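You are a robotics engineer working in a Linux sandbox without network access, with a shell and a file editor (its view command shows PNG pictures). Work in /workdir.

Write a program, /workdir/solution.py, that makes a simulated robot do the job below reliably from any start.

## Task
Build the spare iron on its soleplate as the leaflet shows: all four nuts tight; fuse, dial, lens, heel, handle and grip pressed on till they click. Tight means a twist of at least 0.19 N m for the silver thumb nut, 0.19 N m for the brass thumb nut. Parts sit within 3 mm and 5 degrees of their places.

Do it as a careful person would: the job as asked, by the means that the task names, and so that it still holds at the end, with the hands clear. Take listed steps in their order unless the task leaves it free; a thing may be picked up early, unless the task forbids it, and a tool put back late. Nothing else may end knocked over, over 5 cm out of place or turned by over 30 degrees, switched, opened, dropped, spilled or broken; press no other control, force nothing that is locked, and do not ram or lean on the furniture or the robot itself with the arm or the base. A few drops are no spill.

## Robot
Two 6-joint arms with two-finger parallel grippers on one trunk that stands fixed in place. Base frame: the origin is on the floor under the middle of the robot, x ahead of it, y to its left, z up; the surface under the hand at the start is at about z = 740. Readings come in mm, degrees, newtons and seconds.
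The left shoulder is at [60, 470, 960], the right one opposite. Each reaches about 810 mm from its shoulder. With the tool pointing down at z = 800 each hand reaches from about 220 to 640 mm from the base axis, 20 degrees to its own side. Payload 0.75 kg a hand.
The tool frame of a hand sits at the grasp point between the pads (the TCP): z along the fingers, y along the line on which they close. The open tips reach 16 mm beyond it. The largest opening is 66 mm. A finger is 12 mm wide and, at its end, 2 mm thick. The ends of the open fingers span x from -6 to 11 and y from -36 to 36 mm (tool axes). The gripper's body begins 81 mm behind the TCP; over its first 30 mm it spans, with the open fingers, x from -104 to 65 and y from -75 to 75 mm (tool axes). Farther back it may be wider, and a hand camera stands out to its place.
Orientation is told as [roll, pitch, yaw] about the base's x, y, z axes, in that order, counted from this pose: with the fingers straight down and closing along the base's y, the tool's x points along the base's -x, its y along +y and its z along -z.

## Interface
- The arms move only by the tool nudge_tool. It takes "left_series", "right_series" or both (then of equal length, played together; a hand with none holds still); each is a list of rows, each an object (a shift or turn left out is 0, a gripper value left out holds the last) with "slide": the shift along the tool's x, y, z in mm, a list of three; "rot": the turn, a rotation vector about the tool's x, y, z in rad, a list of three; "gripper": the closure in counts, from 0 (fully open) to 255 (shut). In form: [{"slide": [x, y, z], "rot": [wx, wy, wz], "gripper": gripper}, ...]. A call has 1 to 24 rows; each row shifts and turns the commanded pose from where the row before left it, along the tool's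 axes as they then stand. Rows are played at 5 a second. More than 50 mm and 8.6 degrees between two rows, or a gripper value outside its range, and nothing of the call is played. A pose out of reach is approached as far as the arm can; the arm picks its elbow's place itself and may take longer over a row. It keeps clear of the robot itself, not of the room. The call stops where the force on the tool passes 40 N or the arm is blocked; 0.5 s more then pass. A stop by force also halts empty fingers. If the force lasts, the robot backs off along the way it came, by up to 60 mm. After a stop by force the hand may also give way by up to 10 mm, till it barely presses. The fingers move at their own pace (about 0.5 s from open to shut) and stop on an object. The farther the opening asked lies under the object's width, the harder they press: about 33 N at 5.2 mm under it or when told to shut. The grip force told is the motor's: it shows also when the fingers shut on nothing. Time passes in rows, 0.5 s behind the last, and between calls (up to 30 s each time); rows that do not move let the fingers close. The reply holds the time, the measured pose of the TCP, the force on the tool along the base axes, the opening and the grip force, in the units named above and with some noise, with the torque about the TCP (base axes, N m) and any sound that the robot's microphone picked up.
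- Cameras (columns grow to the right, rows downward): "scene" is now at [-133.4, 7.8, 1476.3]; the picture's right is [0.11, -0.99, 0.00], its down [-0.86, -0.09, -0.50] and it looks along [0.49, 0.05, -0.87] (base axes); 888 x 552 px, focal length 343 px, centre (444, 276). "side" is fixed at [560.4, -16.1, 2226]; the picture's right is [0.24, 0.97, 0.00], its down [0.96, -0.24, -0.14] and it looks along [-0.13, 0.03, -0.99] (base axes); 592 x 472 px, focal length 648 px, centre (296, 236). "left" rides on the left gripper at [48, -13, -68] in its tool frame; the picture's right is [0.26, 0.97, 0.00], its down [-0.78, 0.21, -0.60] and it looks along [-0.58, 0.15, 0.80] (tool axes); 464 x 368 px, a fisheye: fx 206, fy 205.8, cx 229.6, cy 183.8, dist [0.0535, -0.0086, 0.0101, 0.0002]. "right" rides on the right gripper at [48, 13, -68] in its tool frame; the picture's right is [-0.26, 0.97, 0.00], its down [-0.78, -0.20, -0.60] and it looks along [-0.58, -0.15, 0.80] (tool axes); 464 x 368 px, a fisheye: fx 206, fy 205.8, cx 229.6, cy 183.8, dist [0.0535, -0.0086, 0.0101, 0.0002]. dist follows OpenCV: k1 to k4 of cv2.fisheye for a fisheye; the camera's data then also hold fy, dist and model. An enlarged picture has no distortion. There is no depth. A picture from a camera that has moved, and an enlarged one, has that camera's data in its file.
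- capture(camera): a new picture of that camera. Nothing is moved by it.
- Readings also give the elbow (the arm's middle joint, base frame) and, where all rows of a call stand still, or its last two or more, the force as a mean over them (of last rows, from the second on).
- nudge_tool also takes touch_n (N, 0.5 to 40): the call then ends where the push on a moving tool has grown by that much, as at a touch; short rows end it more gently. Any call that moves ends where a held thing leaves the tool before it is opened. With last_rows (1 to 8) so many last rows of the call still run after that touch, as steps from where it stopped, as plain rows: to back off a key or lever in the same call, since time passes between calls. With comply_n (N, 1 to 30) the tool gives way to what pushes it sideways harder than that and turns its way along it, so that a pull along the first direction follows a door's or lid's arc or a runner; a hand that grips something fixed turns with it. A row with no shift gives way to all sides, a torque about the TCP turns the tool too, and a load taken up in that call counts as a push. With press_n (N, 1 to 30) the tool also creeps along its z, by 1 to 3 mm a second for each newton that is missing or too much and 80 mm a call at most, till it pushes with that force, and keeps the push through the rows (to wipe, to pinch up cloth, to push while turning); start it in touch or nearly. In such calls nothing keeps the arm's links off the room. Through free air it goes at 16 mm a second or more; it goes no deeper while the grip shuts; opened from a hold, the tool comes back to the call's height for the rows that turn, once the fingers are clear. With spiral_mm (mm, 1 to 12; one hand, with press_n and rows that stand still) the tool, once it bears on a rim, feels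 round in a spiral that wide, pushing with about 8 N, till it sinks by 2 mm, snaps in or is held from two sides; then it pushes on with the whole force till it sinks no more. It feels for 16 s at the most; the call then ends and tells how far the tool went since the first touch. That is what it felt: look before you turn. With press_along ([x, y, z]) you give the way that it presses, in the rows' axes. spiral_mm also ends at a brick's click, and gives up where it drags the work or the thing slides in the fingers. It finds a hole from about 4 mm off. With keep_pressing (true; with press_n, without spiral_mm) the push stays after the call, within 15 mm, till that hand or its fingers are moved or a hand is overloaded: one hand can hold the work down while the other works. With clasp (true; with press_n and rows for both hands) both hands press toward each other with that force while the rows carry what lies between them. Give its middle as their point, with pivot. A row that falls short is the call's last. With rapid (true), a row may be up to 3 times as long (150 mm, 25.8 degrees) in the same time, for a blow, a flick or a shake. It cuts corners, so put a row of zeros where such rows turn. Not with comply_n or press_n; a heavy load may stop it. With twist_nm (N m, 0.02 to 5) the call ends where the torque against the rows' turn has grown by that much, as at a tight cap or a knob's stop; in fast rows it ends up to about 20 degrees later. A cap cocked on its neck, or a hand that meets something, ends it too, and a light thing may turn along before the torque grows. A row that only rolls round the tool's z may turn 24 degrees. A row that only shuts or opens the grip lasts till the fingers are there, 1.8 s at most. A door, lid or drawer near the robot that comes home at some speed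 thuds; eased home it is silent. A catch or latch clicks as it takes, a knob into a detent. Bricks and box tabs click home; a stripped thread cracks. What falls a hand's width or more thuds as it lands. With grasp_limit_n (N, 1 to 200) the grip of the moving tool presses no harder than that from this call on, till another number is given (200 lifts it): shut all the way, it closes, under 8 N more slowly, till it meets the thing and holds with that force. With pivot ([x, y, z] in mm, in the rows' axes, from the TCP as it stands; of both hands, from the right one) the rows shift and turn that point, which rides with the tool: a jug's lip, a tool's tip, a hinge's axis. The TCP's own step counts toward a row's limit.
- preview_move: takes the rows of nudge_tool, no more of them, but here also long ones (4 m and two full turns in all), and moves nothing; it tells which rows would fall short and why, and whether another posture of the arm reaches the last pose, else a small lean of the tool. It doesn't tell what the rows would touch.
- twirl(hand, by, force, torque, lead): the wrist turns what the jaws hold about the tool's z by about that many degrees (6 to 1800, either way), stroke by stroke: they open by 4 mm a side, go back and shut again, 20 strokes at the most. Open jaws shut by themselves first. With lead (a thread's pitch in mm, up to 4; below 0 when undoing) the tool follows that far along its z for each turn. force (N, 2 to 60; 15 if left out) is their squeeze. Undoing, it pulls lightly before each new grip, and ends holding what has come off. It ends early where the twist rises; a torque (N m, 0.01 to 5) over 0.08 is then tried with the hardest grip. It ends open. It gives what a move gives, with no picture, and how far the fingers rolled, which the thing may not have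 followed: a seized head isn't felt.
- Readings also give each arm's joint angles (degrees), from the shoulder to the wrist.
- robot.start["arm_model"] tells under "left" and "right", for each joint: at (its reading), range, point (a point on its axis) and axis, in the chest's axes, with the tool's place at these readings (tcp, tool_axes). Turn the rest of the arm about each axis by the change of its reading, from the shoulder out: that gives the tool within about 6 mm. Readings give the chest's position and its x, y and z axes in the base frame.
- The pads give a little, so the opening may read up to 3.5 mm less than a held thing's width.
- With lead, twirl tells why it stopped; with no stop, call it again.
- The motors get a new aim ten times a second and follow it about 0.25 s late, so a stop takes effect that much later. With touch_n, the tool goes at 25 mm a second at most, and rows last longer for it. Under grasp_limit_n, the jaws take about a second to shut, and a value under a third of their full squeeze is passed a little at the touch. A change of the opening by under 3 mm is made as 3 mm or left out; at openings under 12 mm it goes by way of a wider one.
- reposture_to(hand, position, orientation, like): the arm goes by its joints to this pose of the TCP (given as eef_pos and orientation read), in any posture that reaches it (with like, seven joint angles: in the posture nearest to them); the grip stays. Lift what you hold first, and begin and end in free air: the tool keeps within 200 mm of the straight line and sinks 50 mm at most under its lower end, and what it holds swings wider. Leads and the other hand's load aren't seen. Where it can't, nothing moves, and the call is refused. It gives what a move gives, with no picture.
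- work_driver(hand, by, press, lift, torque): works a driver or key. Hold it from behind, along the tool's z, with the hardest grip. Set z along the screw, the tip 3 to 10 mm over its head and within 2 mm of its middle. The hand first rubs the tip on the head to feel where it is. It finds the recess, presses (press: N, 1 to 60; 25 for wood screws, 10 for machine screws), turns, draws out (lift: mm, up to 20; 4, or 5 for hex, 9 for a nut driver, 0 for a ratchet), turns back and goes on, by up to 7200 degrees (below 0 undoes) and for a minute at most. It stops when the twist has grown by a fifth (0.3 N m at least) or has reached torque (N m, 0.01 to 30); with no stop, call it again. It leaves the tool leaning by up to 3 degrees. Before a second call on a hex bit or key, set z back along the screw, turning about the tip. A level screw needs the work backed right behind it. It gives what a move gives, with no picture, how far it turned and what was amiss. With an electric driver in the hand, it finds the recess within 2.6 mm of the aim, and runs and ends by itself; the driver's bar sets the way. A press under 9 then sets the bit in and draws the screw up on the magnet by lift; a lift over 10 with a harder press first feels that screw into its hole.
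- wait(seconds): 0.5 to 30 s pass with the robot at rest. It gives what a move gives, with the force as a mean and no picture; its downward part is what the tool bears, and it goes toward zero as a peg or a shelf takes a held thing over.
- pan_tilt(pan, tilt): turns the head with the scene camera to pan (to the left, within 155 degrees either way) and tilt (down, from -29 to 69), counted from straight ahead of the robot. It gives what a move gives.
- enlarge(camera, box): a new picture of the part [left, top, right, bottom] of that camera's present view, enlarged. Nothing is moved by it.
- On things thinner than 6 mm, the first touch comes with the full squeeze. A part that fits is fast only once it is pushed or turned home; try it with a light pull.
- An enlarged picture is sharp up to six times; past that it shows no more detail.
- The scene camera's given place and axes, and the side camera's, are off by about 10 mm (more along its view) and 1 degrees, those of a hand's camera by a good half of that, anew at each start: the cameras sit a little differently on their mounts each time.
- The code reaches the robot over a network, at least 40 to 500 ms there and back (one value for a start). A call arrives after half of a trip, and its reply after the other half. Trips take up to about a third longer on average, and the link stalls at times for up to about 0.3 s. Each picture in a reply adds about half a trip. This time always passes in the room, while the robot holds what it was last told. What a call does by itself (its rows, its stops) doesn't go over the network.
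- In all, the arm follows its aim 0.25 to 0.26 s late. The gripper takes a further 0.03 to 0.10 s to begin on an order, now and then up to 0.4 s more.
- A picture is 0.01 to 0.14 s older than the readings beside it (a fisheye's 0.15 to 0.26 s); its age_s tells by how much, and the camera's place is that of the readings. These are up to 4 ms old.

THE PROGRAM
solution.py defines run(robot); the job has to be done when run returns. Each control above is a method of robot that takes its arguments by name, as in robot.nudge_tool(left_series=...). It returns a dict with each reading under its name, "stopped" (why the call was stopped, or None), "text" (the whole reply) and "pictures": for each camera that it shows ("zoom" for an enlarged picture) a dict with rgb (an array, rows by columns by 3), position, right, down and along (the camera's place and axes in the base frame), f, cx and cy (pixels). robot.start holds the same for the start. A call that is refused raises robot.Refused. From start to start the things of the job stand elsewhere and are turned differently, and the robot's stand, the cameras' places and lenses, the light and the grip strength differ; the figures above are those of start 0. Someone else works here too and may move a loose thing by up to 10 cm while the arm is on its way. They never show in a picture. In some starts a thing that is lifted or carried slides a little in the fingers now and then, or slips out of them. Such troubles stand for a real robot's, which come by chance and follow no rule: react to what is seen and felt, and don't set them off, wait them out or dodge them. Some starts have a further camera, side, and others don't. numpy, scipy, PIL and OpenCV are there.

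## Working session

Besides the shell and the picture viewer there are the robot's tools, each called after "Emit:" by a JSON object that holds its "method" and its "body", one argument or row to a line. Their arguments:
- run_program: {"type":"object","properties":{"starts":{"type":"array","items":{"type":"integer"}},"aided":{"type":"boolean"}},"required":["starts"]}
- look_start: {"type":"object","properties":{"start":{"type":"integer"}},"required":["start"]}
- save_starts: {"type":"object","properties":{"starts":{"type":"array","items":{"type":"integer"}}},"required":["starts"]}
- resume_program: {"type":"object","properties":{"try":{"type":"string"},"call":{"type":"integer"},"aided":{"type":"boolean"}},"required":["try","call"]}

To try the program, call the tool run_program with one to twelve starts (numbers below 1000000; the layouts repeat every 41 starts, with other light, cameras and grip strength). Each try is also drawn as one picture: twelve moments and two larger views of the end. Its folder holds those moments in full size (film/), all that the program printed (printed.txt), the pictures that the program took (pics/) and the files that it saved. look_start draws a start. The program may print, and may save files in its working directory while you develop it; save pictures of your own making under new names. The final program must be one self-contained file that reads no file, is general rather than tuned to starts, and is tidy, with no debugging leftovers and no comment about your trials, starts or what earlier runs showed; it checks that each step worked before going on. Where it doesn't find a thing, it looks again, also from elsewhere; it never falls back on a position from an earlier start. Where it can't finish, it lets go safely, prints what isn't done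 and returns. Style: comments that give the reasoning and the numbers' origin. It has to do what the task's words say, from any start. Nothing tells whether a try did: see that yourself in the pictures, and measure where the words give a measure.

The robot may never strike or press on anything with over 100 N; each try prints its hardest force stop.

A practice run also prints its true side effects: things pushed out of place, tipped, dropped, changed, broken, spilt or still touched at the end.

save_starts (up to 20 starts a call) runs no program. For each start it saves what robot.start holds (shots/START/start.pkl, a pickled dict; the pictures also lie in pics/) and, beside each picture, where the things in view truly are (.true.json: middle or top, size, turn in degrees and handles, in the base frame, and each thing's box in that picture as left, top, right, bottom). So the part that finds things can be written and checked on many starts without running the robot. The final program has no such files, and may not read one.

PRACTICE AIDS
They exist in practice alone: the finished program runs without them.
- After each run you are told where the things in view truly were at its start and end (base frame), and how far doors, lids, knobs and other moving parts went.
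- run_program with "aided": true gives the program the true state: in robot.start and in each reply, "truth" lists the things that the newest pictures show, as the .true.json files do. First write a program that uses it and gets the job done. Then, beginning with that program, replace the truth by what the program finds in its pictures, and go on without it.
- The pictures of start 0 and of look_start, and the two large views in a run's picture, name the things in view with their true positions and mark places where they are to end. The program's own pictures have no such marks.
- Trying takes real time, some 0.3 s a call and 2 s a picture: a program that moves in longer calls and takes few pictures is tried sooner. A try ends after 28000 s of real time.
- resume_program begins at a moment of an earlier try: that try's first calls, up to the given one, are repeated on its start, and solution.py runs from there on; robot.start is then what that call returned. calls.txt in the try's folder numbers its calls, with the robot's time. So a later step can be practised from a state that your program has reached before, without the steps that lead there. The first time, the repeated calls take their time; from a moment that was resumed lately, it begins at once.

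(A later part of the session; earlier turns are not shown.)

```bash
cd /workdir && cat src/80_job.py; cat dev/e15.py dev/plans.py
```

```text
# ---------------------------------------------------------------------------------------------------------------------
# The job
# ---------------------------------------------------------------------------------------------------------------------

class Step:
    """A step of the leaflet. The part's origin goes to (x, 0, z). It comes in sideways above the height over, and on
    the way down meets its guide (the soleplate, unless a part is named) at the height entry. Then it rests, or is
    screwed down a thread of some pitch, or stops 2 mm short till it is pressed at a spot (x, y) of its own, and clicks.
    If it stays higher than it should by more than snag, it may be caught on an edge."""

    def __init__(self, name, x, z, entry, over=0.0, guide=None, pitch=None, spot=None, snag=3.0):
        self.name, self.kind, self.home = name, KINDS[name], shift(x, 0, z)
        self.entry, self.over = entry - z, max(over, entry) - z
        self.guide, self.pitch, self.spot, self.snag = guide, pitch, spot, snag
        self.drop = 0 if spot else 4  # unless it has to be pushed, a part may be let go of a little too high
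        self.part, self.tight, self.done, self.presses = None, False, False, 0

    def twin(self, T):
        """The twin of a pose that is turned most like home."""
        twins = T @ self.kind.twins
        return twins[np.trace(inv(self.home) @ twins, axis1=1, axis2=2).argmax()]

    def error(self, T):
        """How far a pose is beside home and above it, and by how many degrees it is turned from it."""
        off = inv(self.home) @ self.twin(T)
        middle = apply(off, self.kind.shape.middle) - self.kind.shape.middle
        turned = angle_between(off[:3, 2], UP) if self.kind.round else np.linalg.norm(vector_of(off))
        return np.hypot(*middle[:2]), middle[2], math.degrees(turned)


def leaflet():
    return [Step("element", 0, SOLE_TOP, STUD_TOP),
            Step("insulator", 0, 29.8, STUD_TOP),
            Step("pressure plate", 0, 33.8, STUD_TOP),
            *(Step("silver nut", x, 41.8, STUD_TOP, pitch=1.25) for x in STUDS),
            Step("terminal block", -82, SOLE_TOP, 35.2, 45),
            Step("thermostat", -10, 41.8, 47.4, 53, "pressure plate"),
            *(Step("spacer", x, 52.8, STUD_TOP) for x in STUDS),
            Step("fuse", -82, 39.8, 45.5, guide="terminal block", spot=(0, 0), snag=2.6),
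            Step("skirt", 0, 19.8, SOLE_TOP, STUD_TOP, snag=1.4),  # it can ride on the soleplate's 2 mm step
            Step("hood", 0, 44.8, 59.2, STUD_TOP),
            *(Step("brass nut", x, 73.8, STUD_TOP, pitch=1.0) for x in STUDS),
            Step("heel", -85.1, 73.8, 82.8, 115, "hood", spot=(6, 0)),
            Step("lens", 62.3, 73.8, 80.3, guide="hood", spot=(0, 0), snag=1.4),
            Step("dial", -10, 74.8, 82.8, 85, "thermostat", spot=(0, 0)),
            Step("handle", 0, 73.8, 84.8, 87, spot=(-10, 0), snag=4),
            Step("grip", 0, 124.0, 129.2, guide="handle", spot=(-23, 0))]


# Where to feel for a hole that was missed: on two rings, within the 1.3 mm that the narrowest chamfer catches.
SEARCH = [r * np.array([math.cos(a), math.sin(a)]) for r, n in ((1.4, 5), (2.8, 9)) for a in np.arange(n) * 2 * math.pi / n]
ROUND = np.array([rot_z(-rad(angle)) for angle in range(0, 360, 5)])  # clockwise, as a nut is done up
NUT_OPENING = 35.0
TWIST = 0.25  # N m: above the 0.19 that is asked for, and below the 0.35 at which a nut turns in the fingers


class Job(Hands):
    def __init__(self, robot):
        super().__init__(robot)
        self.steps = leaflet()

    def build(self):
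        self.prepare([step.kind for step in self.steps])
        for step in self.steps:
            self.do(step)

    def do(self, step):
        """Works at a step, by whatever its part's state calls for, till a look shows it done."""
        trouble = None
        for _ in range(24):
            try:
                if trouble:
                    self.recover(step, trouble)
                elif self.ear.popped:
                    self.press_again()
                elif step.part is None or not step.part.fitted:
                    self.fetch(step)
                    self.put_on(step)
                elif step.pitch:
                    self.screw(step)
                else:
                    self.press(step)
                trouble = None
                if step.part is not None and step.part.fitted and self.check(step):
                    break
            except Trouble as raised:
                note("TROUBLE", step, raised)
                trouble = raised
        else:
            raise Trouble(f"the {step.name} could not be fitted" + (f": {trouble}" if trouble else ""))
        # Its guides hold a part closer to its home than a picture can tell.
        step.done, step.part.T = True, step.home
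        self.scene.map_heights()
        if step.name in ("skirt", "hood"):
            self.scene.stand += step.kind.shape.moved(step.home)

    def recover(self, step, trouble):
        """Gets the hand free, has a fresh look at the table, and finds the part again if it is lost."""
        part, lost = self.handled, isinstance(trouble, Missing)
        if self.held is not None and not self.holding():
            part.T, lost = step.home if part.fitted else self.active.tool() @ self.in_hand, True
        self.get_clear()
        if lost and part in self.scene.loose():
            self.scene.forget(part)
            self.look_round(part.kind, part.middle())
        else:
            self.look_round()

    def check(self, step):
        """Whether the step is done: the part is seen at home and, unless it only rests, has clicked or is tight. One that
        three looks from different sides do not show on its guides counts as loose again."""
        part, seen, placed = step.part, False, step.part.T
        looks = 2 if step.name == "skirt" else 1  # its thin walls can mislead one view by as much as it may ride high
        fast = self.clicked() if step.spot else step.tight
        # From where the hand let go, the camera sees too little of the largest parts.
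        first = (0, 25) if part.shape.radius > 90 or self.active is None else ()
        self.use(self.active or self.arms[int(step.home[0, 3] > 0)])
        part.doubt = doubt((1.2, 1.2, 5 if step.pitch else 2), 2)
        for swings in (first, (50, 0), (-50, 20)):
            if self.examine_from_about(part, swings) if swings else self.examine(part):
                seen, (beside, above, turned) = True, step.error(part.T)
                note("check", part, beside, above, turned, fast)
                if fast and beside < 5 and above < 5:  # it can't have locked anywhere but at home
                    return True
                if step.spot or step.pitch:  # ready to be pressed or screwed
                    if step.presses < 3 and beside < 4 and turned < 12 and above < step.entry + 1:
                        return False
                elif beside < 3 and turned < 4.5 and above < 2.2:
                    looks -= 1
                    if not looks:
                        return True
        if fast and step.spot:  # whatever the pictures show, it can't have left its catches unheard
            return True
        part.fitted, step.presses, step.tight = False, 0, False
        if not seen:
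            part.T = placed
            raise Missing(f"the {part.name} is not on its place")
        return False

    # Putting on ---------------------------------------------------------------------------------------------------

    def fetch(self, step):
        """Takes up a part for the step, in a hold in which it can be put on."""
        for _ in range(10):
            parts = [part for part in self.scene.loose() if part.kind is step.kind]
            if not parts:
                step.part = None
                if not self.look_round(step.kind):
                    raise Trouble(f"the {step.name} is nowhere to be seen")
                continue
            goal = Station(step.kind, step.home, self.arms, step.over + 14).check(self.scene.room(*parts), step.drop)
            routes = [(plan(part, self.arms, self.scene.room(part), self.tried, goal), part) for part in parts]
            route, step.part = min(routes, key=lambda pair: pair[0].cost if pair[0] else np.inf)
            note("route", step, *((route.cost, route.arm, step.kind.grasps.index(route.grasp), route.target is not None and route.target[:3, 3]) if route else ()))
            if route is None:
                self.make_way(step.part, goal)
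            elif self.pick(step.part, route):
                if route.target is None:
                    return
                if not self.set_down(route.target):
                    self.put_aside()
        raise Trouble(f"the {step.name} can't be got into a hold that fits it")

    def find_home(self, step, views, home):
        """Where the step's part belongs by what the views show of the thing that guides it, if they show enough."""
        guide = next((other.part for other in self.steps if other.name == step.guide), None)
        shape, T = (SOLE, np.eye(4)) if guide is None else (guide.shape, guide.T)
        screens = [self.active.blinds(), *self.scene.screens(guide), *[(SOLE, np.eye(4))] * (guide is not None)]
        found = fit(views, shape, T, doubt((0.9, 0.9, 0.4), (0.15, 0.15, 0.3 if guide is None else 0.7)), screens, (6, 4, 3))
        note("guide", step, found, views, shape)
        if found.support < 0.3 or found.count < 25:
            return home
        moved = found.T @ inv(T)  # the guide is level, whatever the fit says
        return shift(*apply(moved, step.home[:3, 3])[:2], step.home[2, 3]) @ rot_z(vector_of(moved)[2])

    def put_on(self, step):
        """Brings the held part over its place, lowers it onto its guides, starts or presses it, and lets go."""
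        arm, part = self.active, self.held
        twin = self.best_twin(step.home, step.over + 14, step.drop, (45, 90, 135) if step.pitch else ())
        if twin is None:
            self.tried += self.tried[-1:] * 2
            raise Trouble(f"the {part.name} is not held so that it can be put on")
        home, hover = step.home, shift(0, 0, step.over + 14) @ step.home @ twin @ inv(self.in_hand)
        lookout = self.lookout(hover)
        if lookout is not None:
            self.go(lookout)
            home = self.find_home(step, self.views_of(apply(home, part.shape.points)), home)
        self.go(hover)
        if step.over > step.entry + 20:
            self.check_hold(self.views_of(self.held_points()))
            arm.settle(shift(0, 0, step.over + 8) @ step.home @ twin @ inv(self.in_hand), within=1.5)
            arm.line(shift(0, 0, step.entry + 10) @ step.home @ twin @ inv(self.in_hand), 40)
        for attempt in range(3):
            views = self.views_of(np.vstack([self.held_points(), self.held_points() - 14 * UP]))
            self.check_hold(views)
            home = self.find_home(step, views, home)
            goal = home @ twin @ inv(self.in_hand)
            point = apply(self.in_hand @ inv(twin), (0, 0, 0))  # the place on the tool that is to meet the guide
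            room = self.scene.room(part)
            rise = max(needed_rise(room, goal, self.grasp.width, step.drop)[0], min(-room.hand_gap(goal, arm.width, 1), step.drop))
            arm.line(shift(0, 0, step.entry + 7) @ goal, 60)
            arm.settle(shift(0, 0, step.entry + 4) @ goal, point)
            part.fitted = True
            if self.click_in(step, goal, point, rise, attempt == 2) if step.spot else self.enter(step, goal, point, rise):
                return self.release()
            part.fitted = False
            arm.line(shift(0, 0, step.entry + 12) @ goal, 60)
        part.studied = False
        raise Trouble(f"the {part.name} does not go on")

    def enter(self, step, goal, point, rise):
        """Lowers the part to the goal, or to so far above it as the fingers must stay. False if it misses its guides."""
        arm, radius = self.active, step.kind.shape.radius
        entered = max(step.entry - 3.7, rise + 1)
        height = arm.lower(goal, point, entered - 0.8, 2.5, 7, SEARCH)
        note("entry", step, height, step.entry, arm.offset(goal, point), rise)
        if height > entered + 1:
            arm.stir(goal, point, radius, 2.2)
            height = arm.lower(goal, point, entered - 0.8, 2.5)
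            note("stirred in", step, height)
        if height > entered + 1:
            return False
        height = arm.lower(goal, point, rise - 0.5, 6 if step.entry > 20 else 3)
        for reach in () if step.pitch else (1.5, 2.2, 3.0):
            if height > rise + step.snag:
                note("snag", step, height, rise)
                arm.stir(goal, point, radius, reach)
                height = arm.lower(goal, point, rise - 0.5)
        note("seat", step, height, rise, arm.offset(goal, point))
        if step.pitch:
            self.start_thread(step, shift(0, 0, height) @ goal)
        return True

    # Clicking -----------------------------------------------------------------------------------------------------

    def clicked(self):
        """Whether one more part is on its catches than the finished steps account for."""
        return self.ear.clicks > sum(step.done for step in self.steps if step.spot)

    def click_in(self, step, goal, point, rise, last):
        """Lowers a part onto its catches and pushes it home. False if it has to be lifted and aimed anew.

        Beside its hole it stands only 3 mm higher than in it, and the hand's height is known to 1.2 mm. So in doubt the
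        hole is felt for, and then the click decides. At the last attempt a doubtful part is left for a look."""
        arm, radius = self.active, step.kind.shape.radius
        height = arm.lower(goal, point, rise - 0.5, 2.5) - rise
        note("entry", step, height, step.entry, arm.offset(goal, point), rise)
        for attempt in range(4 if radius > 40 else 2):
            if height > step.snag + (1.5 if attempt else 0):
                if attempt % 2 and radius > 40:  # two guides far apart may call for a twist
                    arm.stir(goal, point, radius, 2.2)
                else:
                    goal = arm.grope(goal, point)
                height = arm.lower(goal, point, rise - 0.5, 2.5) - rise
                note("groped", step, height, arm.offset(goal, point))
        note("seat", step, height, rise, arm.offset(goal, point))
        if height > step.snag + 3:
            return False
        # A push through a hold that is off to one side would tip the part; it is then pressed from above instead.
        if self.clicked() or np.hypot(*(apply(inv(self.in_hand), TIP)[:2] - step.spot)) > 25:
            return True
        self.push(goal, point, 36 if radius < 12 else 44 if radius < 20 else 68)  # more would flip a small part that has missed
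        return self.clicked() or height < step.snag or last

    def push(self, goal, point, most=68):
        """Pushes a point of the tool down toward the goal, harder and harder, till something snaps or pops."""
        arm, clicks = self.active, self.ear.clicks
        # The task gives 6 to 24 N for such fits. The reading holds up to 8 N of friction, and shows about half of each
        # newton that is asked for. As the arm bends it pulls inward, which is made up for.
        way = 0.25 * self.outward(apply(goal, point), 0, 0) - UP
        for force in range(12, most + 1, 8):
            height = arm.offset(goal, point)[2]
            stopped = arm.step(shift(0, 0, height - 1) @ goal, force * way, point, lead=0.5)
            note("push", "", force, arm.offset(goal, point), arm.force, stopped, self.ear.clicks > clicks)
            if self.ear.clicks != clicks or stopped or arm.force[2] > 32 or arm.offset(goal, point)[2] < -5:
                break
        arm.relax()
        note("eased", "", arm.offset(goal, point), self.ear.clicks, self.ear.popped)

    def press(self, step):
        """Presses a part that sits on its guides home with the shut fingertips."""
        part, room = step.part, self.scene.room()
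        step.presses += 1
        spot = apply(part.T, (*step.spot, 0))
        spot[2] = room.top(spot, 1)
        poses = np.array([pointing(spot, rad(heading), rad(lean), rad(roll))
                          for lean in (0, 10, 20, 30, 40, 48) for heading in range(0, 360, 15) for roll in (0, 90, 180, 270)])
        # The tips' edge is 10 mm long. Level, it also levels the part; if it has to slope, its lower corner takes the spot.
        slope = np.sign(poses[:, 2, 0].round(2))
        poses[:, :3, 3] += 5 * slope[:, None] * poses[:, :3, 0]
        costs = np.array([strain(arm, poses, 30) + abs(slope) + 0.3 * (arm is not self.active) for arm in self.arms])
        reached = np.isfinite(costs).any(0)
        costs[:, reached] += np.where(room.hand_gap(shift(0, 0, 3) @ poses[reached], 0) > 0, 0, np.inf)
        if not np.isfinite(costs.min()):
            raise Trouble(f"no hand can press the {part.name}")
        side, best = np.unravel_index(costs.argmin(), costs.shape)
        note("press", step, int(side), math.degrees(angle_between(poses[best][:3, 2], -UP)), slope[best], costs.min())
        self.use(self.arms[side])
        arm = self.active
        self.go(shift(0, 0, 30) @ poses[best], 0)
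        self.views_of(part.points())
        arm.line(shift(0, 0, 8) @ poses[best], 60)
        arm.settle(shift(0, 0, 5) @ poses[best])
        arm.lower(poses[best], end=-step.entry)
        self.push(shift(0, 0, -step.error(part.T)[1]) @ poses[best], TIP)
        arm.rise(HOVER)
        arm.grip(OPEN)

    def press_again(self):
        """A pop does not tell which part came off. So they are pressed, the latest first, till the count is right."""
        self.ear.popped = False
        fitted = [step for step in self.steps if step.spot and step.part is not None and step.part.fitted]
        for step in reversed(fitted):
            if self.ear.clicks < len(fitted):
                self.press(step)

    # Screwing -----------------------------------------------------------------------------------------------------

    @staticmethod
    def arcs(arm, poses, room):
        """For each of the tool's poses round a nut, by how many more it can go on: half a turn at the most."""
        q = arm.joints(poses)
        good = joint_room(q) > rad(3)
        good[good] = room.hand_gap(poses[good], NUT_OPENING - 2) > -0.5
        good &= np.roll(good, -1) & (abs(np.roll(q, -1, 0) - q).max(1) < rad(13))
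        return np.array([np.argmin(np.append(np.roll(good, -k)[:36], False)) for k in range(len(poses))])

    def start_thread(self, step, T):
        """Turns the nut as far as the present hold allows, pushing lightly, so that it catches before it is let go of."""
        arm = self.active
        poses = step.home @ ROUND @ inv(step.home) @ T
        count = self.arcs(arm, poses, self.scene.room(step.part))[0]
        note("start", step, count * 5)
        if count:
            arm.follow(arm.timed(arm.joints(poses[:count + 1]), 150), push=4)

    def screw(self, step):
        """Does the nut up stroke by stroke, till the twist stops two strokes in a row with the nut seen to be down."""
        nut, room, choices = step.part, self.scene.room(step.part), []
        for arm, grasp in itertools.product(self.arms, step.kind.grasps):
            if grasp.T[0, 2] > -1e-6:  # leaning the other way is the same as half a turn further round
                counts = self.arcs(arm, step.home @ ROUND @ grasp.T, room)
                merit = counts.max() * (1 if arm is self.active else 0.8) - 8 * angle_between(grasp.T[:3, 2], -UP)
                longest = np.nonzero(counts == counts.max())[0]
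                choices.append((merit - 99 * (counts.max() < 3), arm, grasp, longest[len(longest) // 2], counts.max()))
        _, arm, grasp, first, count = max(choices, key=lambda choice: choice[0])
        note("arc", step, arm.side, count * 5, math.degrees(angle_between(grasp.T[:3, 2], -UP)))
        if count < 3:
            raise Trouble(f"no hand has room to turn the {step.name}")
        poses = step.home @ np.roll(ROUND, -first, 0)[:count + 1] @ grasp.T
        height = max(step.error(nut.T)[1], 0)
        self.use(arm)
        self.go(shift(0, 0, height + 35) @ poses[0], NUT_OPENING)
        self.views_of(nut.points())
        arm.line(shift(0, 0, height + 12) @ poses[0])
        if arm.lower(poses[0], end=height, stride=4) > height + 3.5:
            raise Trouble(f"the fingers do not get down round the {step.name}")
        turned_when_down = 0.0
        for _ in range(14):
            turns, stops = self.strokes(poses, height, step.pitch)
            nut.T, nut.doubt = shift(0, 0, max(height - turns * step.pitch, 0)) @ step.home, doubt((0.7, 0.7, 2), 1.5)
            if not self.examine(nut):
                break
            before, height = height, max(step.error(nut.T)[1], 0)
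            note("screwed", step, turns, stops, height, before - height)
            # A weak grip slips on a nut that is tight, before the twist is felt.
            turned_when_down += turns * (max(before, height) < 1)
            step.tight = height < 2.2 if stops == 2 else turned_when_down > 4
            if step.tight or stops == 2 or before - height < 0.3 * turns * step.pitch and height > 1:
                break
        self.withdraw()

    def strokes(self, poses, height, pitch):
        """Turns a nut that is so high above its seat by two turns or so, and ends with the fingers open round it.
        Returns the turns made and the number of strokes in a row that the twist has stopped."""
        arm, turns, stops = self.active, 0.0, 0
        while turns < 2 and stops < 2:
            heights = np.maximum(height - pitch * (turns + np.arange(len(poses)) / len(ROUND)), 0)
            path = arm.joints(np.array([shift(0, 0, z) @ T for z, T in zip(heights, poses)]))
            stopped = arm.follow(arm.timed(path, 150, 11), 0, rapid=True, twist_nm=TWIST)
            reached = abs(path - arm.q).max(1).argmin()
            if stopped:
                note("stop", "", stopped[:75], reached * 5, heights[reached], arm.torque[2] * 100, arm.width)
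            if stopped and "torque" not in stopped:
                arm.grip(NUT_OPENING)
                raise Trouble(f"the hand was stopped while turning ({stopped})")
            turns += reached / len(ROUND)
            stops = (stops + 1 if reached < 12 else 1) if stopped else 0
            back = arm.joints(shift(0, 0, heights[reached]) @ poses[max(reached, 1)::-1])
            arm.follow(arm.timed(back, 150, 13), NUT_OPENING, rapid=True)
        return turns, stops

    # Ending -------------------------------------------------------------------------------------------------------

    def finish(self):
        """Lets go of anything that is still held, and takes the hands clear."""
        self.get_clear()
        self.use(None)


def run(robot):
    job = Job(robot)
    for stage in (job.build, job.finish):
        try:
            stage()
        except (Trouble, robot.Refused) as trouble:
            print("Stopped:", trouble)
    left = [step.name for step in job.steps if not step.done]
    print("Not done: " + ", ".join(left) if left else "The iron is built.")
import fcntl,traceback,resource,contextlib
@contextlib.contextmanager
def slot(n=3):
    f=open('/tmp/slot%d.lock'%(os.getpid()%n),'w'); fcntl.flock(f,fcntl.LOCK_EX)
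    try: yield
    finally: f.close()
_find=Search.find
def find_locked(s,kinds):
    NOTE['s']=NOTE.get('s',0)+1
    if kinds and (NOTE['s']>1): dump('s%03d'%NOTE['s'],[s.view],kinds=[k.name for k in kinds])
    n=len(s.scene.parts)
    with slot(): left=_find(s,kinds)
    if kinds and NOTE['s']>1: note('search','s%03d'%NOTE['s'],*['%s %.2f/%.2f at %s up %s'%(p.name,p.found.support,p.fill,p.middle().round(),p.T[2,:3].round(1)) for p in s.scene.parts[n:]])
    return left
Search.find=find_locked
class Late(Exception): pass
_play=Arm.play; PLAY_LOG=open('play.txt','w') if START>=0 else None
def play_logged(s,aims,opening=None,**k):
    try: return _play(s,aims,opening,**k)
    finally:
        PLAY_LOG.write(' '.join(['%d %d %d'%(s.robot.robot.n,s.way,len(aims))]+['%.5f'%x for x in (*aims[-1],*s.q,*s.moving,s.load,*s.reply[s.side+'_force'],*s.reply[s.side+'_torque'],s.width)])+'\n'); PLAY_LOG.flush()
Arm.play=play_logged
def run(robot):
    robot=Spy(robot); job=Job(robot); job.robot=robot; NOTE['job']=job
    plan_=PLANS.get(START,PLANS.get(None)); t0=time.process_time(); res=[]
    _do=job.do; count={}
    def do(step):
        if not count:
            for f in plan_ or ():
                if callable(f): f(job)
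        count[step.name]=count.get(step.name,0)+1
        if plan_ is not None and count[step.name]>plan_.count(step.name): return
        c0=job.arms[0].reply['clock']; c0=max(a.reply['clock'] for a in job.arms); note('STEP',step)
        try: _do(step); ok='ok'
        except Trouble as e:
            ok='FAIL'; note('FAILED',step,e)
            if plan_ is None: raise
            job.recover(step,e)
        finally: res.append('%s:%s%.0f'%(step.name[:5],'' if step.done else 'FAIL',max(a.reply['clock'] for a in job.arms)-c0))
    job.do=do
    _note=Spy.note
    def tick(r):
        _note(robot,r)
        if r.get('clock',0)>LIMIT and not NOTE.get('late'): NOTE['late']=1; raise Late()
    robot.note=tick
    for stage in (job.build,job.finish):
        try: stage()
        except (Trouble,robot.Refused,Late) as e: print('Stopped',repr(e)[:150]); note('STOP','',repr(e))
        except Exception as e: print('CRASH',repr(e)[:150]); note('CRASH','',traceback.format_exc())
    print(' '.join(res),'cpu %.0f mem %d'%(time.process_time()-t0,resource.getrusage(0).ru_maxrss/1024))
LIMIT=3800
PLANS={}
```

```bash
cd /workdir && cat src/40_arm.py
```

```text
# ---------------------------------------------------------------------------------------------------------------------
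# The arms. All poses here are true poses in the bench's axes; joint angles are those that the motors read.
# ---------------------------------------------------------------------------------------------------------------------

# Links, from robot.start["arm_model"]: the upper arm is cranked, 300 mm along and 60 mm across.
UPPER_ARM, CRANK, FOREARM, HAND = math.hypot(300, 60), math.atan2(60, 300), 300.0, 199.8
DOWN = np.diag([-1.0, 1.0, -1.0])  # the tool's axes at roll, pitch and yaw 0
# A little inside the real ranges (the shoulder's ends at 70), and away from a straight elbow (11) and wrist (0).
JOINT_RANGE = np.radians([[-120, 120], [-80, 69], [28, 155], [-130, 130], [7, 120], [-171, 171]])
STIFFNESS = np.array([150, 500, 400, 150, 115, 30]) * 1e3  # N mm per radian, from pressing on the table


def spin(axis, angles):
    """Rotation matrices about y (1) or z (2) for an array of angles."""
    R = np.zeros((*np.shape(angles), 3, 3))
    i, j = (axis + 1) % 3, (axis + 2) % 3
    R[..., axis, axis] = 1
    R[..., i, i] = R[..., j, j] = np.cos(angles)
    R[..., j, i] = np.sin(angles)
    R[..., i, j] = -R[..., j, i]
    return R


def forward(q):
    """The tool's pose from the shoulder, for one set of joint angles or an array of them."""
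    q = np.moveaxis(np.asarray(q), -1, 0)
    waist = spin(2, q[0])
    forearm = waist @ spin(1, q[1] + q[2])
    T = np.zeros((*q.shape[1:], 4, 4))
    T[..., :3, :3] = forearm @ spin(2, q[3]) @ spin(1, q[4]) @ spin(2, q[5])
    T[..., :3, 3] = UPPER_ARM * (waist @ spin(1, q[1] + CRANK))[..., 2] + FOREARM * forearm[..., 2] + HAND * T[..., :3, 2]
    T[..., 3, 3] = 1
    return T


def inverse(T):
    """The joint angles (elbow up, wrist bent down) for poses from the shoulder. Toward a pose that is beyond
    reach the arm stretches till its elbow is 14 degrees from straight."""
    x, y, z = np.moveaxis(T[..., :3, 3] - HAND * T[..., :3, 2], -1, 0)
    bend = np.arccos(np.clip((x * x + y * y + z * z - UPPER_ARM ** 2 - FOREARM ** 2) / (2 * UPPER_ARM * FOREARM), -1, 0.97))
    waist, elbow = np.arctan2(y, x), bend + CRANK
    shoulder = np.arctan2(np.hypot(x, y), z) - np.arctan2(FOREARM * np.sin(bend), UPPER_ARM + FOREARM * np.cos(bend)) - CRANK
    M = np.swapaxes(spin(2, waist) @ spin(1, shoulder + elbow), -1, -2) @ T[..., :3, :3]
    return np.stack([waist, shoulder, elbow, np.arctan2(M[..., 1, 2], M[..., 0, 2]),
                     np.arccos(np.clip(M[..., 2, 2], -1, 1)), np.arctan2(M[..., 2, 1], -M[..., 2, 0])], -1)


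def wrist_radius(q):
    return UPPER_ARM * np.sin(q[..., 1] + CRANK) + FOREARM * np.sin(q[..., 1] + q[..., 2])


def range_left(q):
    """How far (radians) the joint nearest to the end of its range is from it; negative beyond it."""
    return np.minimum(q - JOINT_RANGE[:, 0], JOINT_RANGE[:, 1] - q).min(-1)


def joint_room(q):
    """The same, where the wrist must also clear the trunk: it stays 135 mm ahead of the shoulders, at 100 mm a radian."""
    return np.minimum(range_left(q), (wrist_radius(q) * np.cos(q[..., 0]) - 135) / 100)


def eased(length):
    """Fractions of a way that is so many full rows long: it starts within two rows and stops within three."""
    for n in itertools.count(1):
        k = np.arange(n)
        steps = np.minimum(1, np.minimum((k + 1) / 2, (n - k) / 3))
        if steps.sum() >= length:
            return np.cumsum(steps) / steps.sum()


class Trouble(Exception):
    """A step did not go as planned."""


class Missing(Trouble):
    """A part is not where it was thought to be."""


class Ear:
    """Passes calls on to the robot and listens to the replies. A part snaps as its catches take, and pops if they let go.
    One that is only jarred pops and snaps again by itself, so it is the balance of the two that counts."""

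    def __init__(self, robot):
        self.robot, self.start, self.Refused = robot, robot.start, robot.Refused
        self.clicks, self.popped = 0, False

    def __getattr__(self, control):
        def call(**arguments):
            reply = getattr(self.robot, control)(**arguments)
            words = re.findall(r"\w+", reply["text"])
            self.clicks += words.count("snap") - words.count("pop")
            self.popped |= "pop" in words
            return reply

        return call


class Arm:
    """One arm with its hand camera.

    The readings are some degrees off the true pose. A Kalman filter learns why from every picture of the bench. Its
    state is the offset of each joint, the part of that which changes with posture, the sag of three joints, and small
    errors in the places of the shoulder and of the tool.
    """
    OFFSETS, LOCAL, SAG, SHOULDER, TOOL = slice(0, 6), slice(6, 12), slice(12, 15), slice(15, 21), slice(21, 27)
    LOCAL_SPREAD = np.radians([0.08, 0.1, 0.1, 0.2, 0.2, 0.2])

    def __init__(self, robot, side):
        self.robot, self.side = robot, side
        self.way = 1 if side == "left" else -1
        self.shoulder = shift(60, 470 * self.way, 960)
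        self.base = shift(0, 0, -TABLE_Z)  # the robot's base in the bench's axes, once the bench is found
        self.state = np.zeros(27)
        self.covariance = np.diag(np.square([*np.radians([1, 1.3, 1.3, 2.3, 2, 2.3]), *self.LOCAL_SPREAD,
                                             *np.radians([0.7, 0.7, 0.7]), 16, 16, 2, *np.radians([0.15, 0.15, 1]),
                                             0.5, 0.5, 0.5, *np.radians([0.3, 0.3, 0.3])]))
        self.read(robot.start)
        self.aim, self.last_seen = self.q.copy(), self.q.copy()
        self.moving = np.ones(6)  # the way each joint was last driven
        self.adrift = False  # whether the robot has changed the commanded pose by itself
        self.shifts = 0  # the calls that have shifted the commanded pose since it was last set
        self.load = 0.0  # the weight (N) for which the commands make up
        self.wide = View(robot.start["pictures"][side])
        self.backdrop = self.wide.rgb
        self.told_mount = self.mount = inv(self.shoulder @ forward(self.q)) @ self.wide.T

    # Where the tool is --------------------------------------------------------------------------------------------

    def read(self, reply):
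        told = pose(Rotation.from_euler("xyz", reply[self.side + "_orientation"], degrees=True).as_matrix() @ DOWN,
                    reply[self.side + "_eef_pos"])
        self.q = inverse(inv(self.shoulder) @ told)
        self.width, self.squeeze = reply[self.side + "_width"], reply[self.side + "_finger_force"]
        self.force = self.base[:3, :3] @ reply[self.side + "_force"]
        self.torque = self.base[:3, :3] @ reply[self.side + "_torque"]
        self.reply = reply

    def nearness(self, q):
        """How much of the posture's own error, as last seen, still holds at q."""
        return np.exp(-np.linalg.norm((q - self.last_seen) * [1, 1, 1, 0.5, 0.5, 0.3], axis=-1, keepdims=True) / 0.35)

    def joint_errors(self, q, state):
        errors = state[self.OFFSETS] + self.nearness(q) * state[self.LOCAL]
        pitch = q[..., 1] + q[..., 2]
        errors[..., [1, 2, 4]] += state[self.SAG] * np.stack([wrist_radius(q) / 500 - 1, np.sin(pitch) - 1,
                                                              np.sin(pitch + q[..., 4])], -1)
        return errors

    def tool(self, q=None, state=None):
        q, state = self.q if q is None else q, self.state if state is None else state
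        return (from_six(state[self.SHOULDER]) @ self.base @ self.shoulder @ forward(q + self.joint_errors(q, state))
                @ from_six(state[self.TOOL]))

    def joints(self, T):
        """The joint angles that put the tool at T (one pose or an array of them)."""
        true = inverse(inv(from_six(self.state[self.SHOULDER]) @ self.base @ self.shoulder) @ T
                       @ inv(from_six(self.state[self.TOOL])))
        return true - self.joint_errors(true - self.joint_errors(true, self.state), self.state)

    def sensitivity(self, point):
        """How the hand's true pose (shift at a point, turn) changes with each number of the filter's state."""
        back = inv(self.tool())
        moves = [shift(-point) @ self.tool(state=self.state + 1e-5 * e) @ back @ shift(point) for e in np.eye(27)]
        return np.array([six(move) for move in moves]).T / 1e-5

    def uncertainty(self, point):
        """The covariance of the hand's true pose, about a point."""
        keep = np.ones(27)
        keep[self.LOCAL] = near = self.nearness(self.q)[0]
        self.state, self.last_seen = self.state * keep, self.q.copy()
        self.covariance = self.covariance * np.outer(keep, keep)
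        self.covariance[self.LOCAL, self.LOCAL] += np.diag(self.LOCAL_SPREAD ** 2) * max(1 - near ** 2, 0.01)
        J = self.sensitivity(point)
        return J @ self.covariance @ J.T

    def learn(self, found, landmark):
        """Takes in the fit of a landmark. It seemed displaced by as much as the hand truly is the other way."""
        J = self.sensitivity(landmark.middle)
        prior = np.linalg.inv(J @ self.covariance @ J.T)
        gain = self.covariance @ J.T @ prior
        self.state = self.state - gain @ found.step
        self.covariance = self.covariance - gain @ (np.linalg.inv(prior) - np.linalg.inv(prior + found.information)) @ gain.T

    # Looking ------------------------------------------------------------------------------------------------------

    def find_mount(self):
        """Finds where the camera truly sits (up to 20 mm from where it is said to) from the open fingers in its pictures.
        They are black, so the brightest that each pixel has been shows them against a pale background."""
        picture, shape = self.robot.capture(camera=self.side)["pictures"][self.side], fingers(self.width)
        self.wide = View(picture)
        self.backdrop = np.maximum(self.backdrop, self.wide.rgb)
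        # The fingers' creases can be taken for their outline, so the search goes by their silhouette alone.
        silhouette, view = (View({**picture, "rgb": rgb}, self.wide.gains)
                            for rgb in (np.dstack([cv2.subtract(self.backdrop.max(2), 70)] * 3), self.backdrop))
        silhouette.T = view.T = self.told_mount

        def borne_out(T):
            """The share of the fingertips' outline that has a paler picture outside it than inside."""
            edges = Edges(view, shape, T, count=1500)
            tips = edges.outline & (edges.X[:, 2] > -15)
            inner, outer = (view.colours((edges.p + way * edges.normals)[None])[0].mean(1) for way in (-2, 2))
            return (tips & (outer > 1.5 * inner + 10)).sum() / max(tips.sum(), 20)

        found = max((locate([silhouette], shape, shift(view.T[:3, :3] @ guess), doubt(4, 0.5), tries=1, enough=1, count=500)
                     for guess in itertools.product((-9, 0, 9), (-9, 0, 9), (-18, -6, 6, 18))),
                    key=lambda candidate: candidate.support + (candidate.count and borne_out(candidate.T)))
        found = fit([view], shape, found.T, doubt(4, 0.5), reaches=(4, 3), count=500, prior=np.eye(4))
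        note("mount", self.side, found.support, borne_out(found.T), apply(found.T, TIP) - TIP)
        if not found.count or borne_out(found.T) < 0.9:
            return False
        self.mount = inv(found.T) @ self.told_mount
        return True

    def take(self, picture):
        """A view from a picture of this hand's camera, whose told place also gives the newest joint angles."""
        view = View(picture, self.wide.gains)
        self.q = inverse(inv(self.shoulder) @ view.T @ inv(self.told_mount))
        view.q, view.T = self.q, self.tool() @ self.mount
        return view

    def look(self):
        return self.take(self.robot.capture(camera=self.side)["pictures"][self.side])

    def zoom(self, points, margin=10):
        """An enlarged view of points, at 5.5 pixels to the mm at most: finer than that, knurls hide the outlines."""
        self.wide.T = self.tool() @ self.mount
        p = np.clip(self.wide.project(points), 0, self.wide.size)
        least = self.wide.size[0] * self.wide.f[0] / 5.5 / np.linalg.norm(np.mean(points, 0) - self.wide.T[:3, 3])
        side = float(np.clip(max(np.ptp(p, axis=0).max() + 2 * margin, least), 78, 300))
        low = np.clip((p.min(0) + p.max(0) - side) / 2, 0, self.wide.size - side)
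        reply = self.robot.enlarge(camera=self.side, box=[int(b) for b in (*low, *(low + side))])
        return self.take(reply["pictures"]["zoom"])

    def blinds(self):
        """The fingers, as a screen for this hand's pictures."""
        return fingers(self.width), self.tool()

    def sight(self, landmark, views, screens, tries=6, stray=0.0):
        """Fits a landmark to the views and, if they bear it out, corrects the filter and the views' poses by it.
        It lies loose, and may have strayed by so many mm. The hand then takes its bearings from where it is now."""
        leeway = np.zeros(27)
        leeway[self.SHOULDER] = np.square([stray, stray, 0, 0, 0, stray / 300])
        self.covariance = self.covariance + np.diag(leeway)
        covariance = self.uncertainty(landmark.middle)
        for view in views:
            view.T = self.tool(view.q) @ self.mount
        found = locate(views, landmark, np.eye(4), covariance, [self.blinds(), *screens], tries, count=500)
        note("sight", "", found.support, found.count, found.step[:3], np.degrees(found.step[3:]), found.surprise)
        # The farther it may have strayed, the more it takes to rule out a chance fit.
        if found.support < (0.5 if stray > 2 else 0.4) or found.count < (160 if stray > 2 else 60) or found.surprise > 40:
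            self.covariance = self.covariance - np.diag(leeway)
            return False
        self.learn(found, landmark)
        for view in views:
            view.T = self.tool(view.q) @ self.mount
        return True

    # Moving -------------------------------------------------------------------------------------------------------

    @staticmethod
    def lag(q, moving=0):
        """How far the command must lead each joint: gravity's sag, and friction the way the joint is moving.
        Both grow at the shoulder with the arm's reach. Measured by moving each joint to and fro."""
        reach = wrist_radius(q)
        sag = np.radians([0, -0.2 - 0.0025 * reach, -0.35, 0, -0.05, 0])
        return sag + moving * np.radians([0.14, 0.42 + 0.0014 * reach, 0.35, 0.17, 0.25, 0.17])

    def give(self, q, force, point=TIP):
        """How far each joint gives way when a point of the tool exerts a force, and how far (mm) that point does."""
        places = (forward(q + 1e-5 * np.eye(7, 6)) @ (*point, 1))[:, :3] @ self.base[:3, :3].T
        levers = (places[:6] - places[6]) / 1e-5
        angles = levers @ force / STIFFNESS
        return angles, angles @ levers

    def command(self, q, moving=0, force=0 * UP, point=TIP):
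        """The angles to command for the joints to be at q, moving one way or the other, and for a force on the work."""
        return q + self.lag(q, moving) + self.give(q, force + self.load * UP, point)[0]

    def play(self, aims, opening=None, **options):
        """Commands the joint angles, a set per row. Returns why the robot stopped, or None."""
        rows, here, longest = [], forward(self.aim), 3 if options.get("rapid") else 1
        for there in forward(np.array(aims)):
            move = inv(here) @ there
            pieces = math.ceil(max(np.linalg.norm(move[:3, 3]) / 49, np.linalg.norm(vector_of(move)) / rad(8.5), 1e-9) / longest)
            stages = [blend(here, there, k / pieces) for k in range(pieces + 1)]
            for step in (six(inv(a) @ b) for a, b in zip(stages, stages[1:])):
                rows.append({"slide": step[:3].round(4).tolist(), "rot": step[3:].round(7).tolist()})
            here = there
        if opening is not None:
            rows[0]["gripper"] = int(round(255 * (1 - min(opening, OPEN) / OPEN)))
        self.aim, self.shifts = np.array(aims[-1]), self.shifts + 1
        for first in range(0, len(rows), 24):
            self.read(self.robot.nudge_tool(**{self.side + "_series": rows[first:first + 24]}, **options))
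            stopped = self.reply["stopped"] or "out of reach" in self.reply["text"] and "a row fell short"
            if stopped:
                self.aim = self.q.copy()
                self.regain_command()
                if "left the tool" in stopped:
                    raise Missing("the part slipped out of the fingers")
                return stopped
        return None

    def place_by_joints(self, aim, **like):
        """An absolute move, after which the commanded pose is known exactly. The rows only ever shift it."""
        T = self.shoulder @ forward(aim)
        angles = Rotation.from_matrix(T[:3, :3] @ DOWN).as_euler("xyz", degrees=True)
        self.read(self.robot.reposture_to(hand=self.side, position=T[:3, 3].tolist(), orientation=angles.tolist(), **like))
        self.aim, self.adrift, self.shifts = aim, False, 0

    def start_up(self):
        """Parks beside the robot, out of the head camera's view of the bench."""
        self.parked = inverse(inv(self.shoulder) @ pose(DOWN, (230, 520 * self.way, 1050)))
        self.place_by_joints(self.parked)

    def regain_command(self):
        """A stop leaves the commanded pose some mm from the reading. A move to where the tool is sets it anew."""
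        try:
            self.place_by_joints(self.command(self.q), like=self.reply[self.side + "_joint angles"])
        except self.robot.Refused:
            self.adrift = True

    def follow(self, path, opening=None, push=0, **options):
        """Follows a path of joint angles, leading them by their lag. A new opening is made before the move."""
        if range_left(np.array(path)).min() < rad(-3.5):
            raise Trouble("a move would leave the arm's reach")
        aims, previous = [] if opening is None else [self.aim], self.q
        for q in path:
            self.moving = np.where(abs(q - previous) > rad(0.004), np.sign(q - previous), self.moving)
            aims.append(self.command(q, self.moving, -push * UP))
            previous = q
        return self.play(aims, opening, **options)

    def timed(self, waypoints, speed, pace=7.3):
        """Rows along waypoints in joint space, at a speed in mm a second and a pace in degrees a row."""
        waypoints = np.array(waypoints)
        poses = forward(waypoints)
        turns = Rotation.from_matrix(np.swapaxes(poses[:-1, :3, :3], 1, 2) @ poses[1:, :3, :3]).magnitude()
        lengths = np.maximum(np.linalg.norm(np.diff(poses[:, :3, 3], axis=0), axis=1) / (speed / 5),
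                             np.maximum(turns, abs(np.diff(waypoints, axis=0)).max(1) * 0.7) / rad(pace))
        along = np.concatenate([[0], np.cumsum(lengths + 1e-9)])
        return np.column_stack([np.interp(eased(along[-1]) * along[-1], along, joint) for joint in waypoints.T])

    def line(self, T, speed=100, **options):
        """Goes straight to a pose."""
        here = self.tool()
        return self.follow(self.timed(self.joints(np.array([blend(here, T, t) for t in np.linspace(0, 1, 9)])), speed), **options)

    def rise(self, height, speed=80):
        return self.line(shift(0, 0, height) @ self.tool(), speed)

    def hoist(self, height, weight):
        """Lifts a load of so many newtons. Friction may call for 5 more. False if it does not come up even so."""
        goal, self.load = shift(0, 0, height) @ self.tool(), weight
        stopped = self.line(goal, 80)
        note("hoist0", "", self.offset(goal))
        while not stopped and self.offset(goal)[2] < -5 and self.load < weight + 5:
            self.load = min(self.load + (-self.offset(goal)[2] - 2) / self.give(self.q, UP)[1][2], weight + 5)
            stopped = self.line(goal, 80)
        note("hoist", "", self.load, self.offset(goal), wrist_radius(self.q), np.hypot(*forward(self.q)[:2, 3]), stopped)
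        self.load = weight
        return not stopped and self.offset(goal)[2] >= -5.5

    def draw_off(self, point, radius):
        """Raises a part by 12 mm off a peg. A pull aside would jam it there, so it goes by short, well-aimed steps,
        and is wiggled if it lags behind them."""
        start = self.tool()
        for height in (3, 6, 9, 12):
            self.step(shift(0, 0, height) @ start)
            note("draw", "", height, self.offset(start, point))
            if self.offset(start, point)[2] < height - 3.5:
                self.stir(shift(0, 0, height) @ start, point, radius, 1.5, push=-4)

    def step(self, T, force=0 * UP, point=TIP, lead=1.0):
        """One row toward a pose close by, exerting a force with a point of the tool. lead is the share of the joints'
        friction that is made up for."""
        q = self.joints(T)
        self.moving = lead * np.clip((q + self.give(q, force, point)[0] - self.q) / rad(0.06), -1, 1)
        return self.play([self.command(q, self.moving, force, point)])

    def offset(self, T, point=TIP):
        """How far a point of the tool is from where it would be at pose T."""
        return apply(self.tool(), point) - apply(T, point)

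    def settle(self, T, point=TIP, within=0.7, rounds=4):
        """Trims the pose sideways. Each small move lands within about 0.8 mm, so it may take a few."""
        for _ in range(rounds):
            off = self.offset(T, point)
            if np.hypot(*off[:2]) < within and abs(off[2]) < 2.5:
                break
            self.step(T)

    def lower(self, T, point=TIP, end=0.0, stride=3.0, push=0.0, search=()):
        """Lets the tool down in strides till it is at the height end above pose T, and returns the height reached.

        Friction in the joints drowns the force reading, so a touch shows only as strides that make no headway. The
        tool then pushes, and slides to each of the sideways shifts in search, till it sinks again or all are tried.
        """
        lowest = height = self.offset(T, point)[2]
        stalls, side = 0, np.zeros(2)
        while height > end + 0.8 and stalls < 2 + (len(search) + 1 if push else 0):
            if stalls < 2:
                stopped = self.step(shift(*side, max(lowest - stride, end) - 1.5 * stalls) @ T)
            else:
                side = side if stalls == 2 else search[stalls - 3]
                stopped = self.step(shift(*side, min(height, lowest + 1) - 1) @ T, -push * UP, point)
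            height = self.offset(T, point)[2]
            if stopped:
                break
            stalls = 0 if height < lowest - (0.6 if stalls < 2 else 1.5) else stalls + 1
            lowest = min(lowest, height) if stalls < 3 else lowest
        return height

    def stir(self, T, point, radius, reach, push=5):
        """Wiggles a part (of that radius, at a point of the tool) that is caught on an edge, pushing it down lightly.
        It is drawn to and fro through its aim in ever new directions, reach mm each way, and twisted by as much."""
        height, beats = self.offset(T, point)[2] - 0.3 * push, 2 * math.pi * (np.arange(18) + 1)
        poses = [shift(0, 0, height) @ shift(rot_z(beat / 26 + reach)[:3, 0] * reach * math.sin(beat / 6))
                 @ turn(UP * reach / max(radius, 50) * math.sin(beat / 9), apply(T, point)) @ T for beat in beats]
        return self.follow(self.joints(np.array(poses)), push=push)

    def grope(self, T, point):
        """Drags a part that has missed its hole round its aim, in a spiral of 1.5 mm a turn, till it drops in. Returns
        the aim, moved toward where it did so: half the way only, since the motors run ahead of the part."""
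        top, along = self.offset(T, point)[2], np.sqrt(np.linspace(0, 1, 37))
        spiral = np.array([3.6 * r * rot_z(15 * r)[:3, 0] for r in along])
        path = self.joints(np.array([shift(place + (top - 1) * UP) @ T for place in spiral]))
        aims = [self.command(q, np.clip(turned / rad(0.03), -1, 1), 1.5 * unit(way) - 4 * UP, point)
                for q, turned, way in zip(path[1:], np.diff(path, axis=0), np.diff(spiral, axis=0))]
        for first in range(0, len(aims), 4):
            if self.play(aims[first:first + 4]):
                break
            off = self.offset(T, point)
            if off[2] < top - 1.8:
                return shift(*off[:2] / 2, 0) @ T
        return T

    def relax(self):
        """Commands the pose that the tool has, so that it neither pushes nor creeps. A push is eased off at 12 mm of
        command a row: taken away at once, it makes the arm spring up and tear at what it holds."""
        rest = self.command(self.q)
        way = np.linalg.norm((forward(rest) - forward(self.aim))[:3, 3])
        self.play([self.aim + share * (rest - self.aim) for share in eased(way / 12 - 0.5)])

    def steady(self):
        """Holds still in free air. The commanded pose drifts by a mm in a hundred calls, so now and then it is set anew."""
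        if self.shifts > 20:
            self.regain_command()
        else:
            self.relax()

    def gripping(self):
        """Whether the fingers are shut on something. On nothing, they read as much force but no width."""
        return self.width > 1 and self.squeeze > 5

    def grip(self, opening):
        """Opens or shuts the fingers with the arm relaxed. A stop by force halts them, and they are then told again."""
        for _ in range(3):
            if not self.play([self.command(self.q)] * 2, opening):
                return


def pointing(at, heading, lean, roll=0.0):
    """A tool pose whose fingertips are at a point, leaning toward a heading. At roll 0 the camera is underneath."""
    return shift(at) @ rot_z(heading) @ rot_y(-lean) @ pose(DOWN) @ rot_z(roll) @ shift(-TIP)


# ---------------------------------------------------------------------------------------------------------------------
# The head camera
# ---------------------------------------------------------------------------------------------------------------------

def top_view(view, xs, ys, z):
    """The colours that a view shows on a level grid (rows along y), and where it shows any."""
    X, Y = np.meshgrid(xs, ys)
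    p = view.project(np.dstack([X, Y, np.full_like(X, z)]))
    return view.colours(p), view.inside(p, 1)


class Head:
    def __init__(self, robot):
        self.robot = robot
        self.wide = self.base = None

    def find_bench(self):
        """Finds the bench, and so the robot's base in the bench's axes. Other head angles are tried if need be."""
        for pan, tilt in ((0, 50), (0, 42), (12, 52), (-12, 52), (0, 60)):
            self.robot.pan_tilt(pan=pan, tilt=tilt)
            view = self.wide = View(self.robot.capture(camera="scene")["pictures"]["scene"])
            guess = self.rough_bench(view)
            found = locate([view], BENCH, guess, doubt(12, (1, 1, 2.5)), tries=6, enough=0.6, count=600)
            if found.support > 0.4 and found.count > 300:
                # The table is level and its height known; the rest of the fit's pose is the camera's error.
                level = shift(*found.T[:2, 3], TABLE_Z) @ rot_z(math.atan2(found.T[1, 0], found.T[0, 0]))
                view.T, self.base = inv(found.T) @ view.T, inv(level)
                return
        raise Trouble("the jig and its boards are not in sight")

    @staticmethod
    def rough_bench(view, cell=6):
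        """Slides and turns the pattern of two wooden boards with the slate jig between them over the table."""
        xs, ys = np.arange(-300, 1300, cell, float), np.arange(-900, 900, cell, float)
        colours, seen = top_view(view, xs, ys, TABLE_Z + BOARD_TOP)
        picture = ((likeness(colours, np.array(WOOD)) - likeness(colours, np.array(SLATE))) * seen).astype(np.float32)
        half = 85
        X, Y = np.meshgrid(*[np.arange(-half, half + 1) * cell] * 2)
        best = (-np.inf,)
        for yaw in np.radians(np.arange(-180, 180, 3)):
            x, y = X * math.cos(yaw) + Y * math.sin(yaw), Y * math.cos(yaw) - X * math.sin(yaw)
            beyond = np.maximum(abs(abs(x) - 305) - 150, abs(y + 20) - 165)  # distance outside the nearer board
            pattern = (beyond < 0) * 1.0 - (beyond > 0) * (beyond < 30) - (abs(x) < 128) * (abs(y) < 80) * 1.5
            scores = cv2.matchTemplate(picture, pattern.astype(np.float32), cv2.TM_CCORR)
            row, column = np.unravel_index(scores.argmax(), scores.shape)
            best = max(best, (scores[row, column], xs[column + half], ys[row + half], yaw))
        return shift(best[1], best[2], TABLE_Z) @ rot_z(best[3])

    def enlarge(self, middle, width):
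        """An enlarged view, so many pixels of the wide one across, about one of its pixels."""
        size = np.minimum(self.wide.size * width / self.wide.size[0], self.wide.size)
        low = np.clip(middle - size / 2, 0, self.wide.size - size)
        reply = self.robot.enlarge(camera="scene", box=[int(b) for b in (*low, *(low + size))])
        view = View(reply["pictures"]["zoom"], self.wide.gains)
        view.T = self.wide.T
        return view

    def zoom(self, points, margin=8):
        p = self.wide.project(points)
        extent = (np.ptp(p, axis=0) + 2 * margin) / self.wide.size
        return self.enlarge((p.min(0) + p.max(0)) / 2, self.wide.size[0] * max(*extent, 1 / 6))
```

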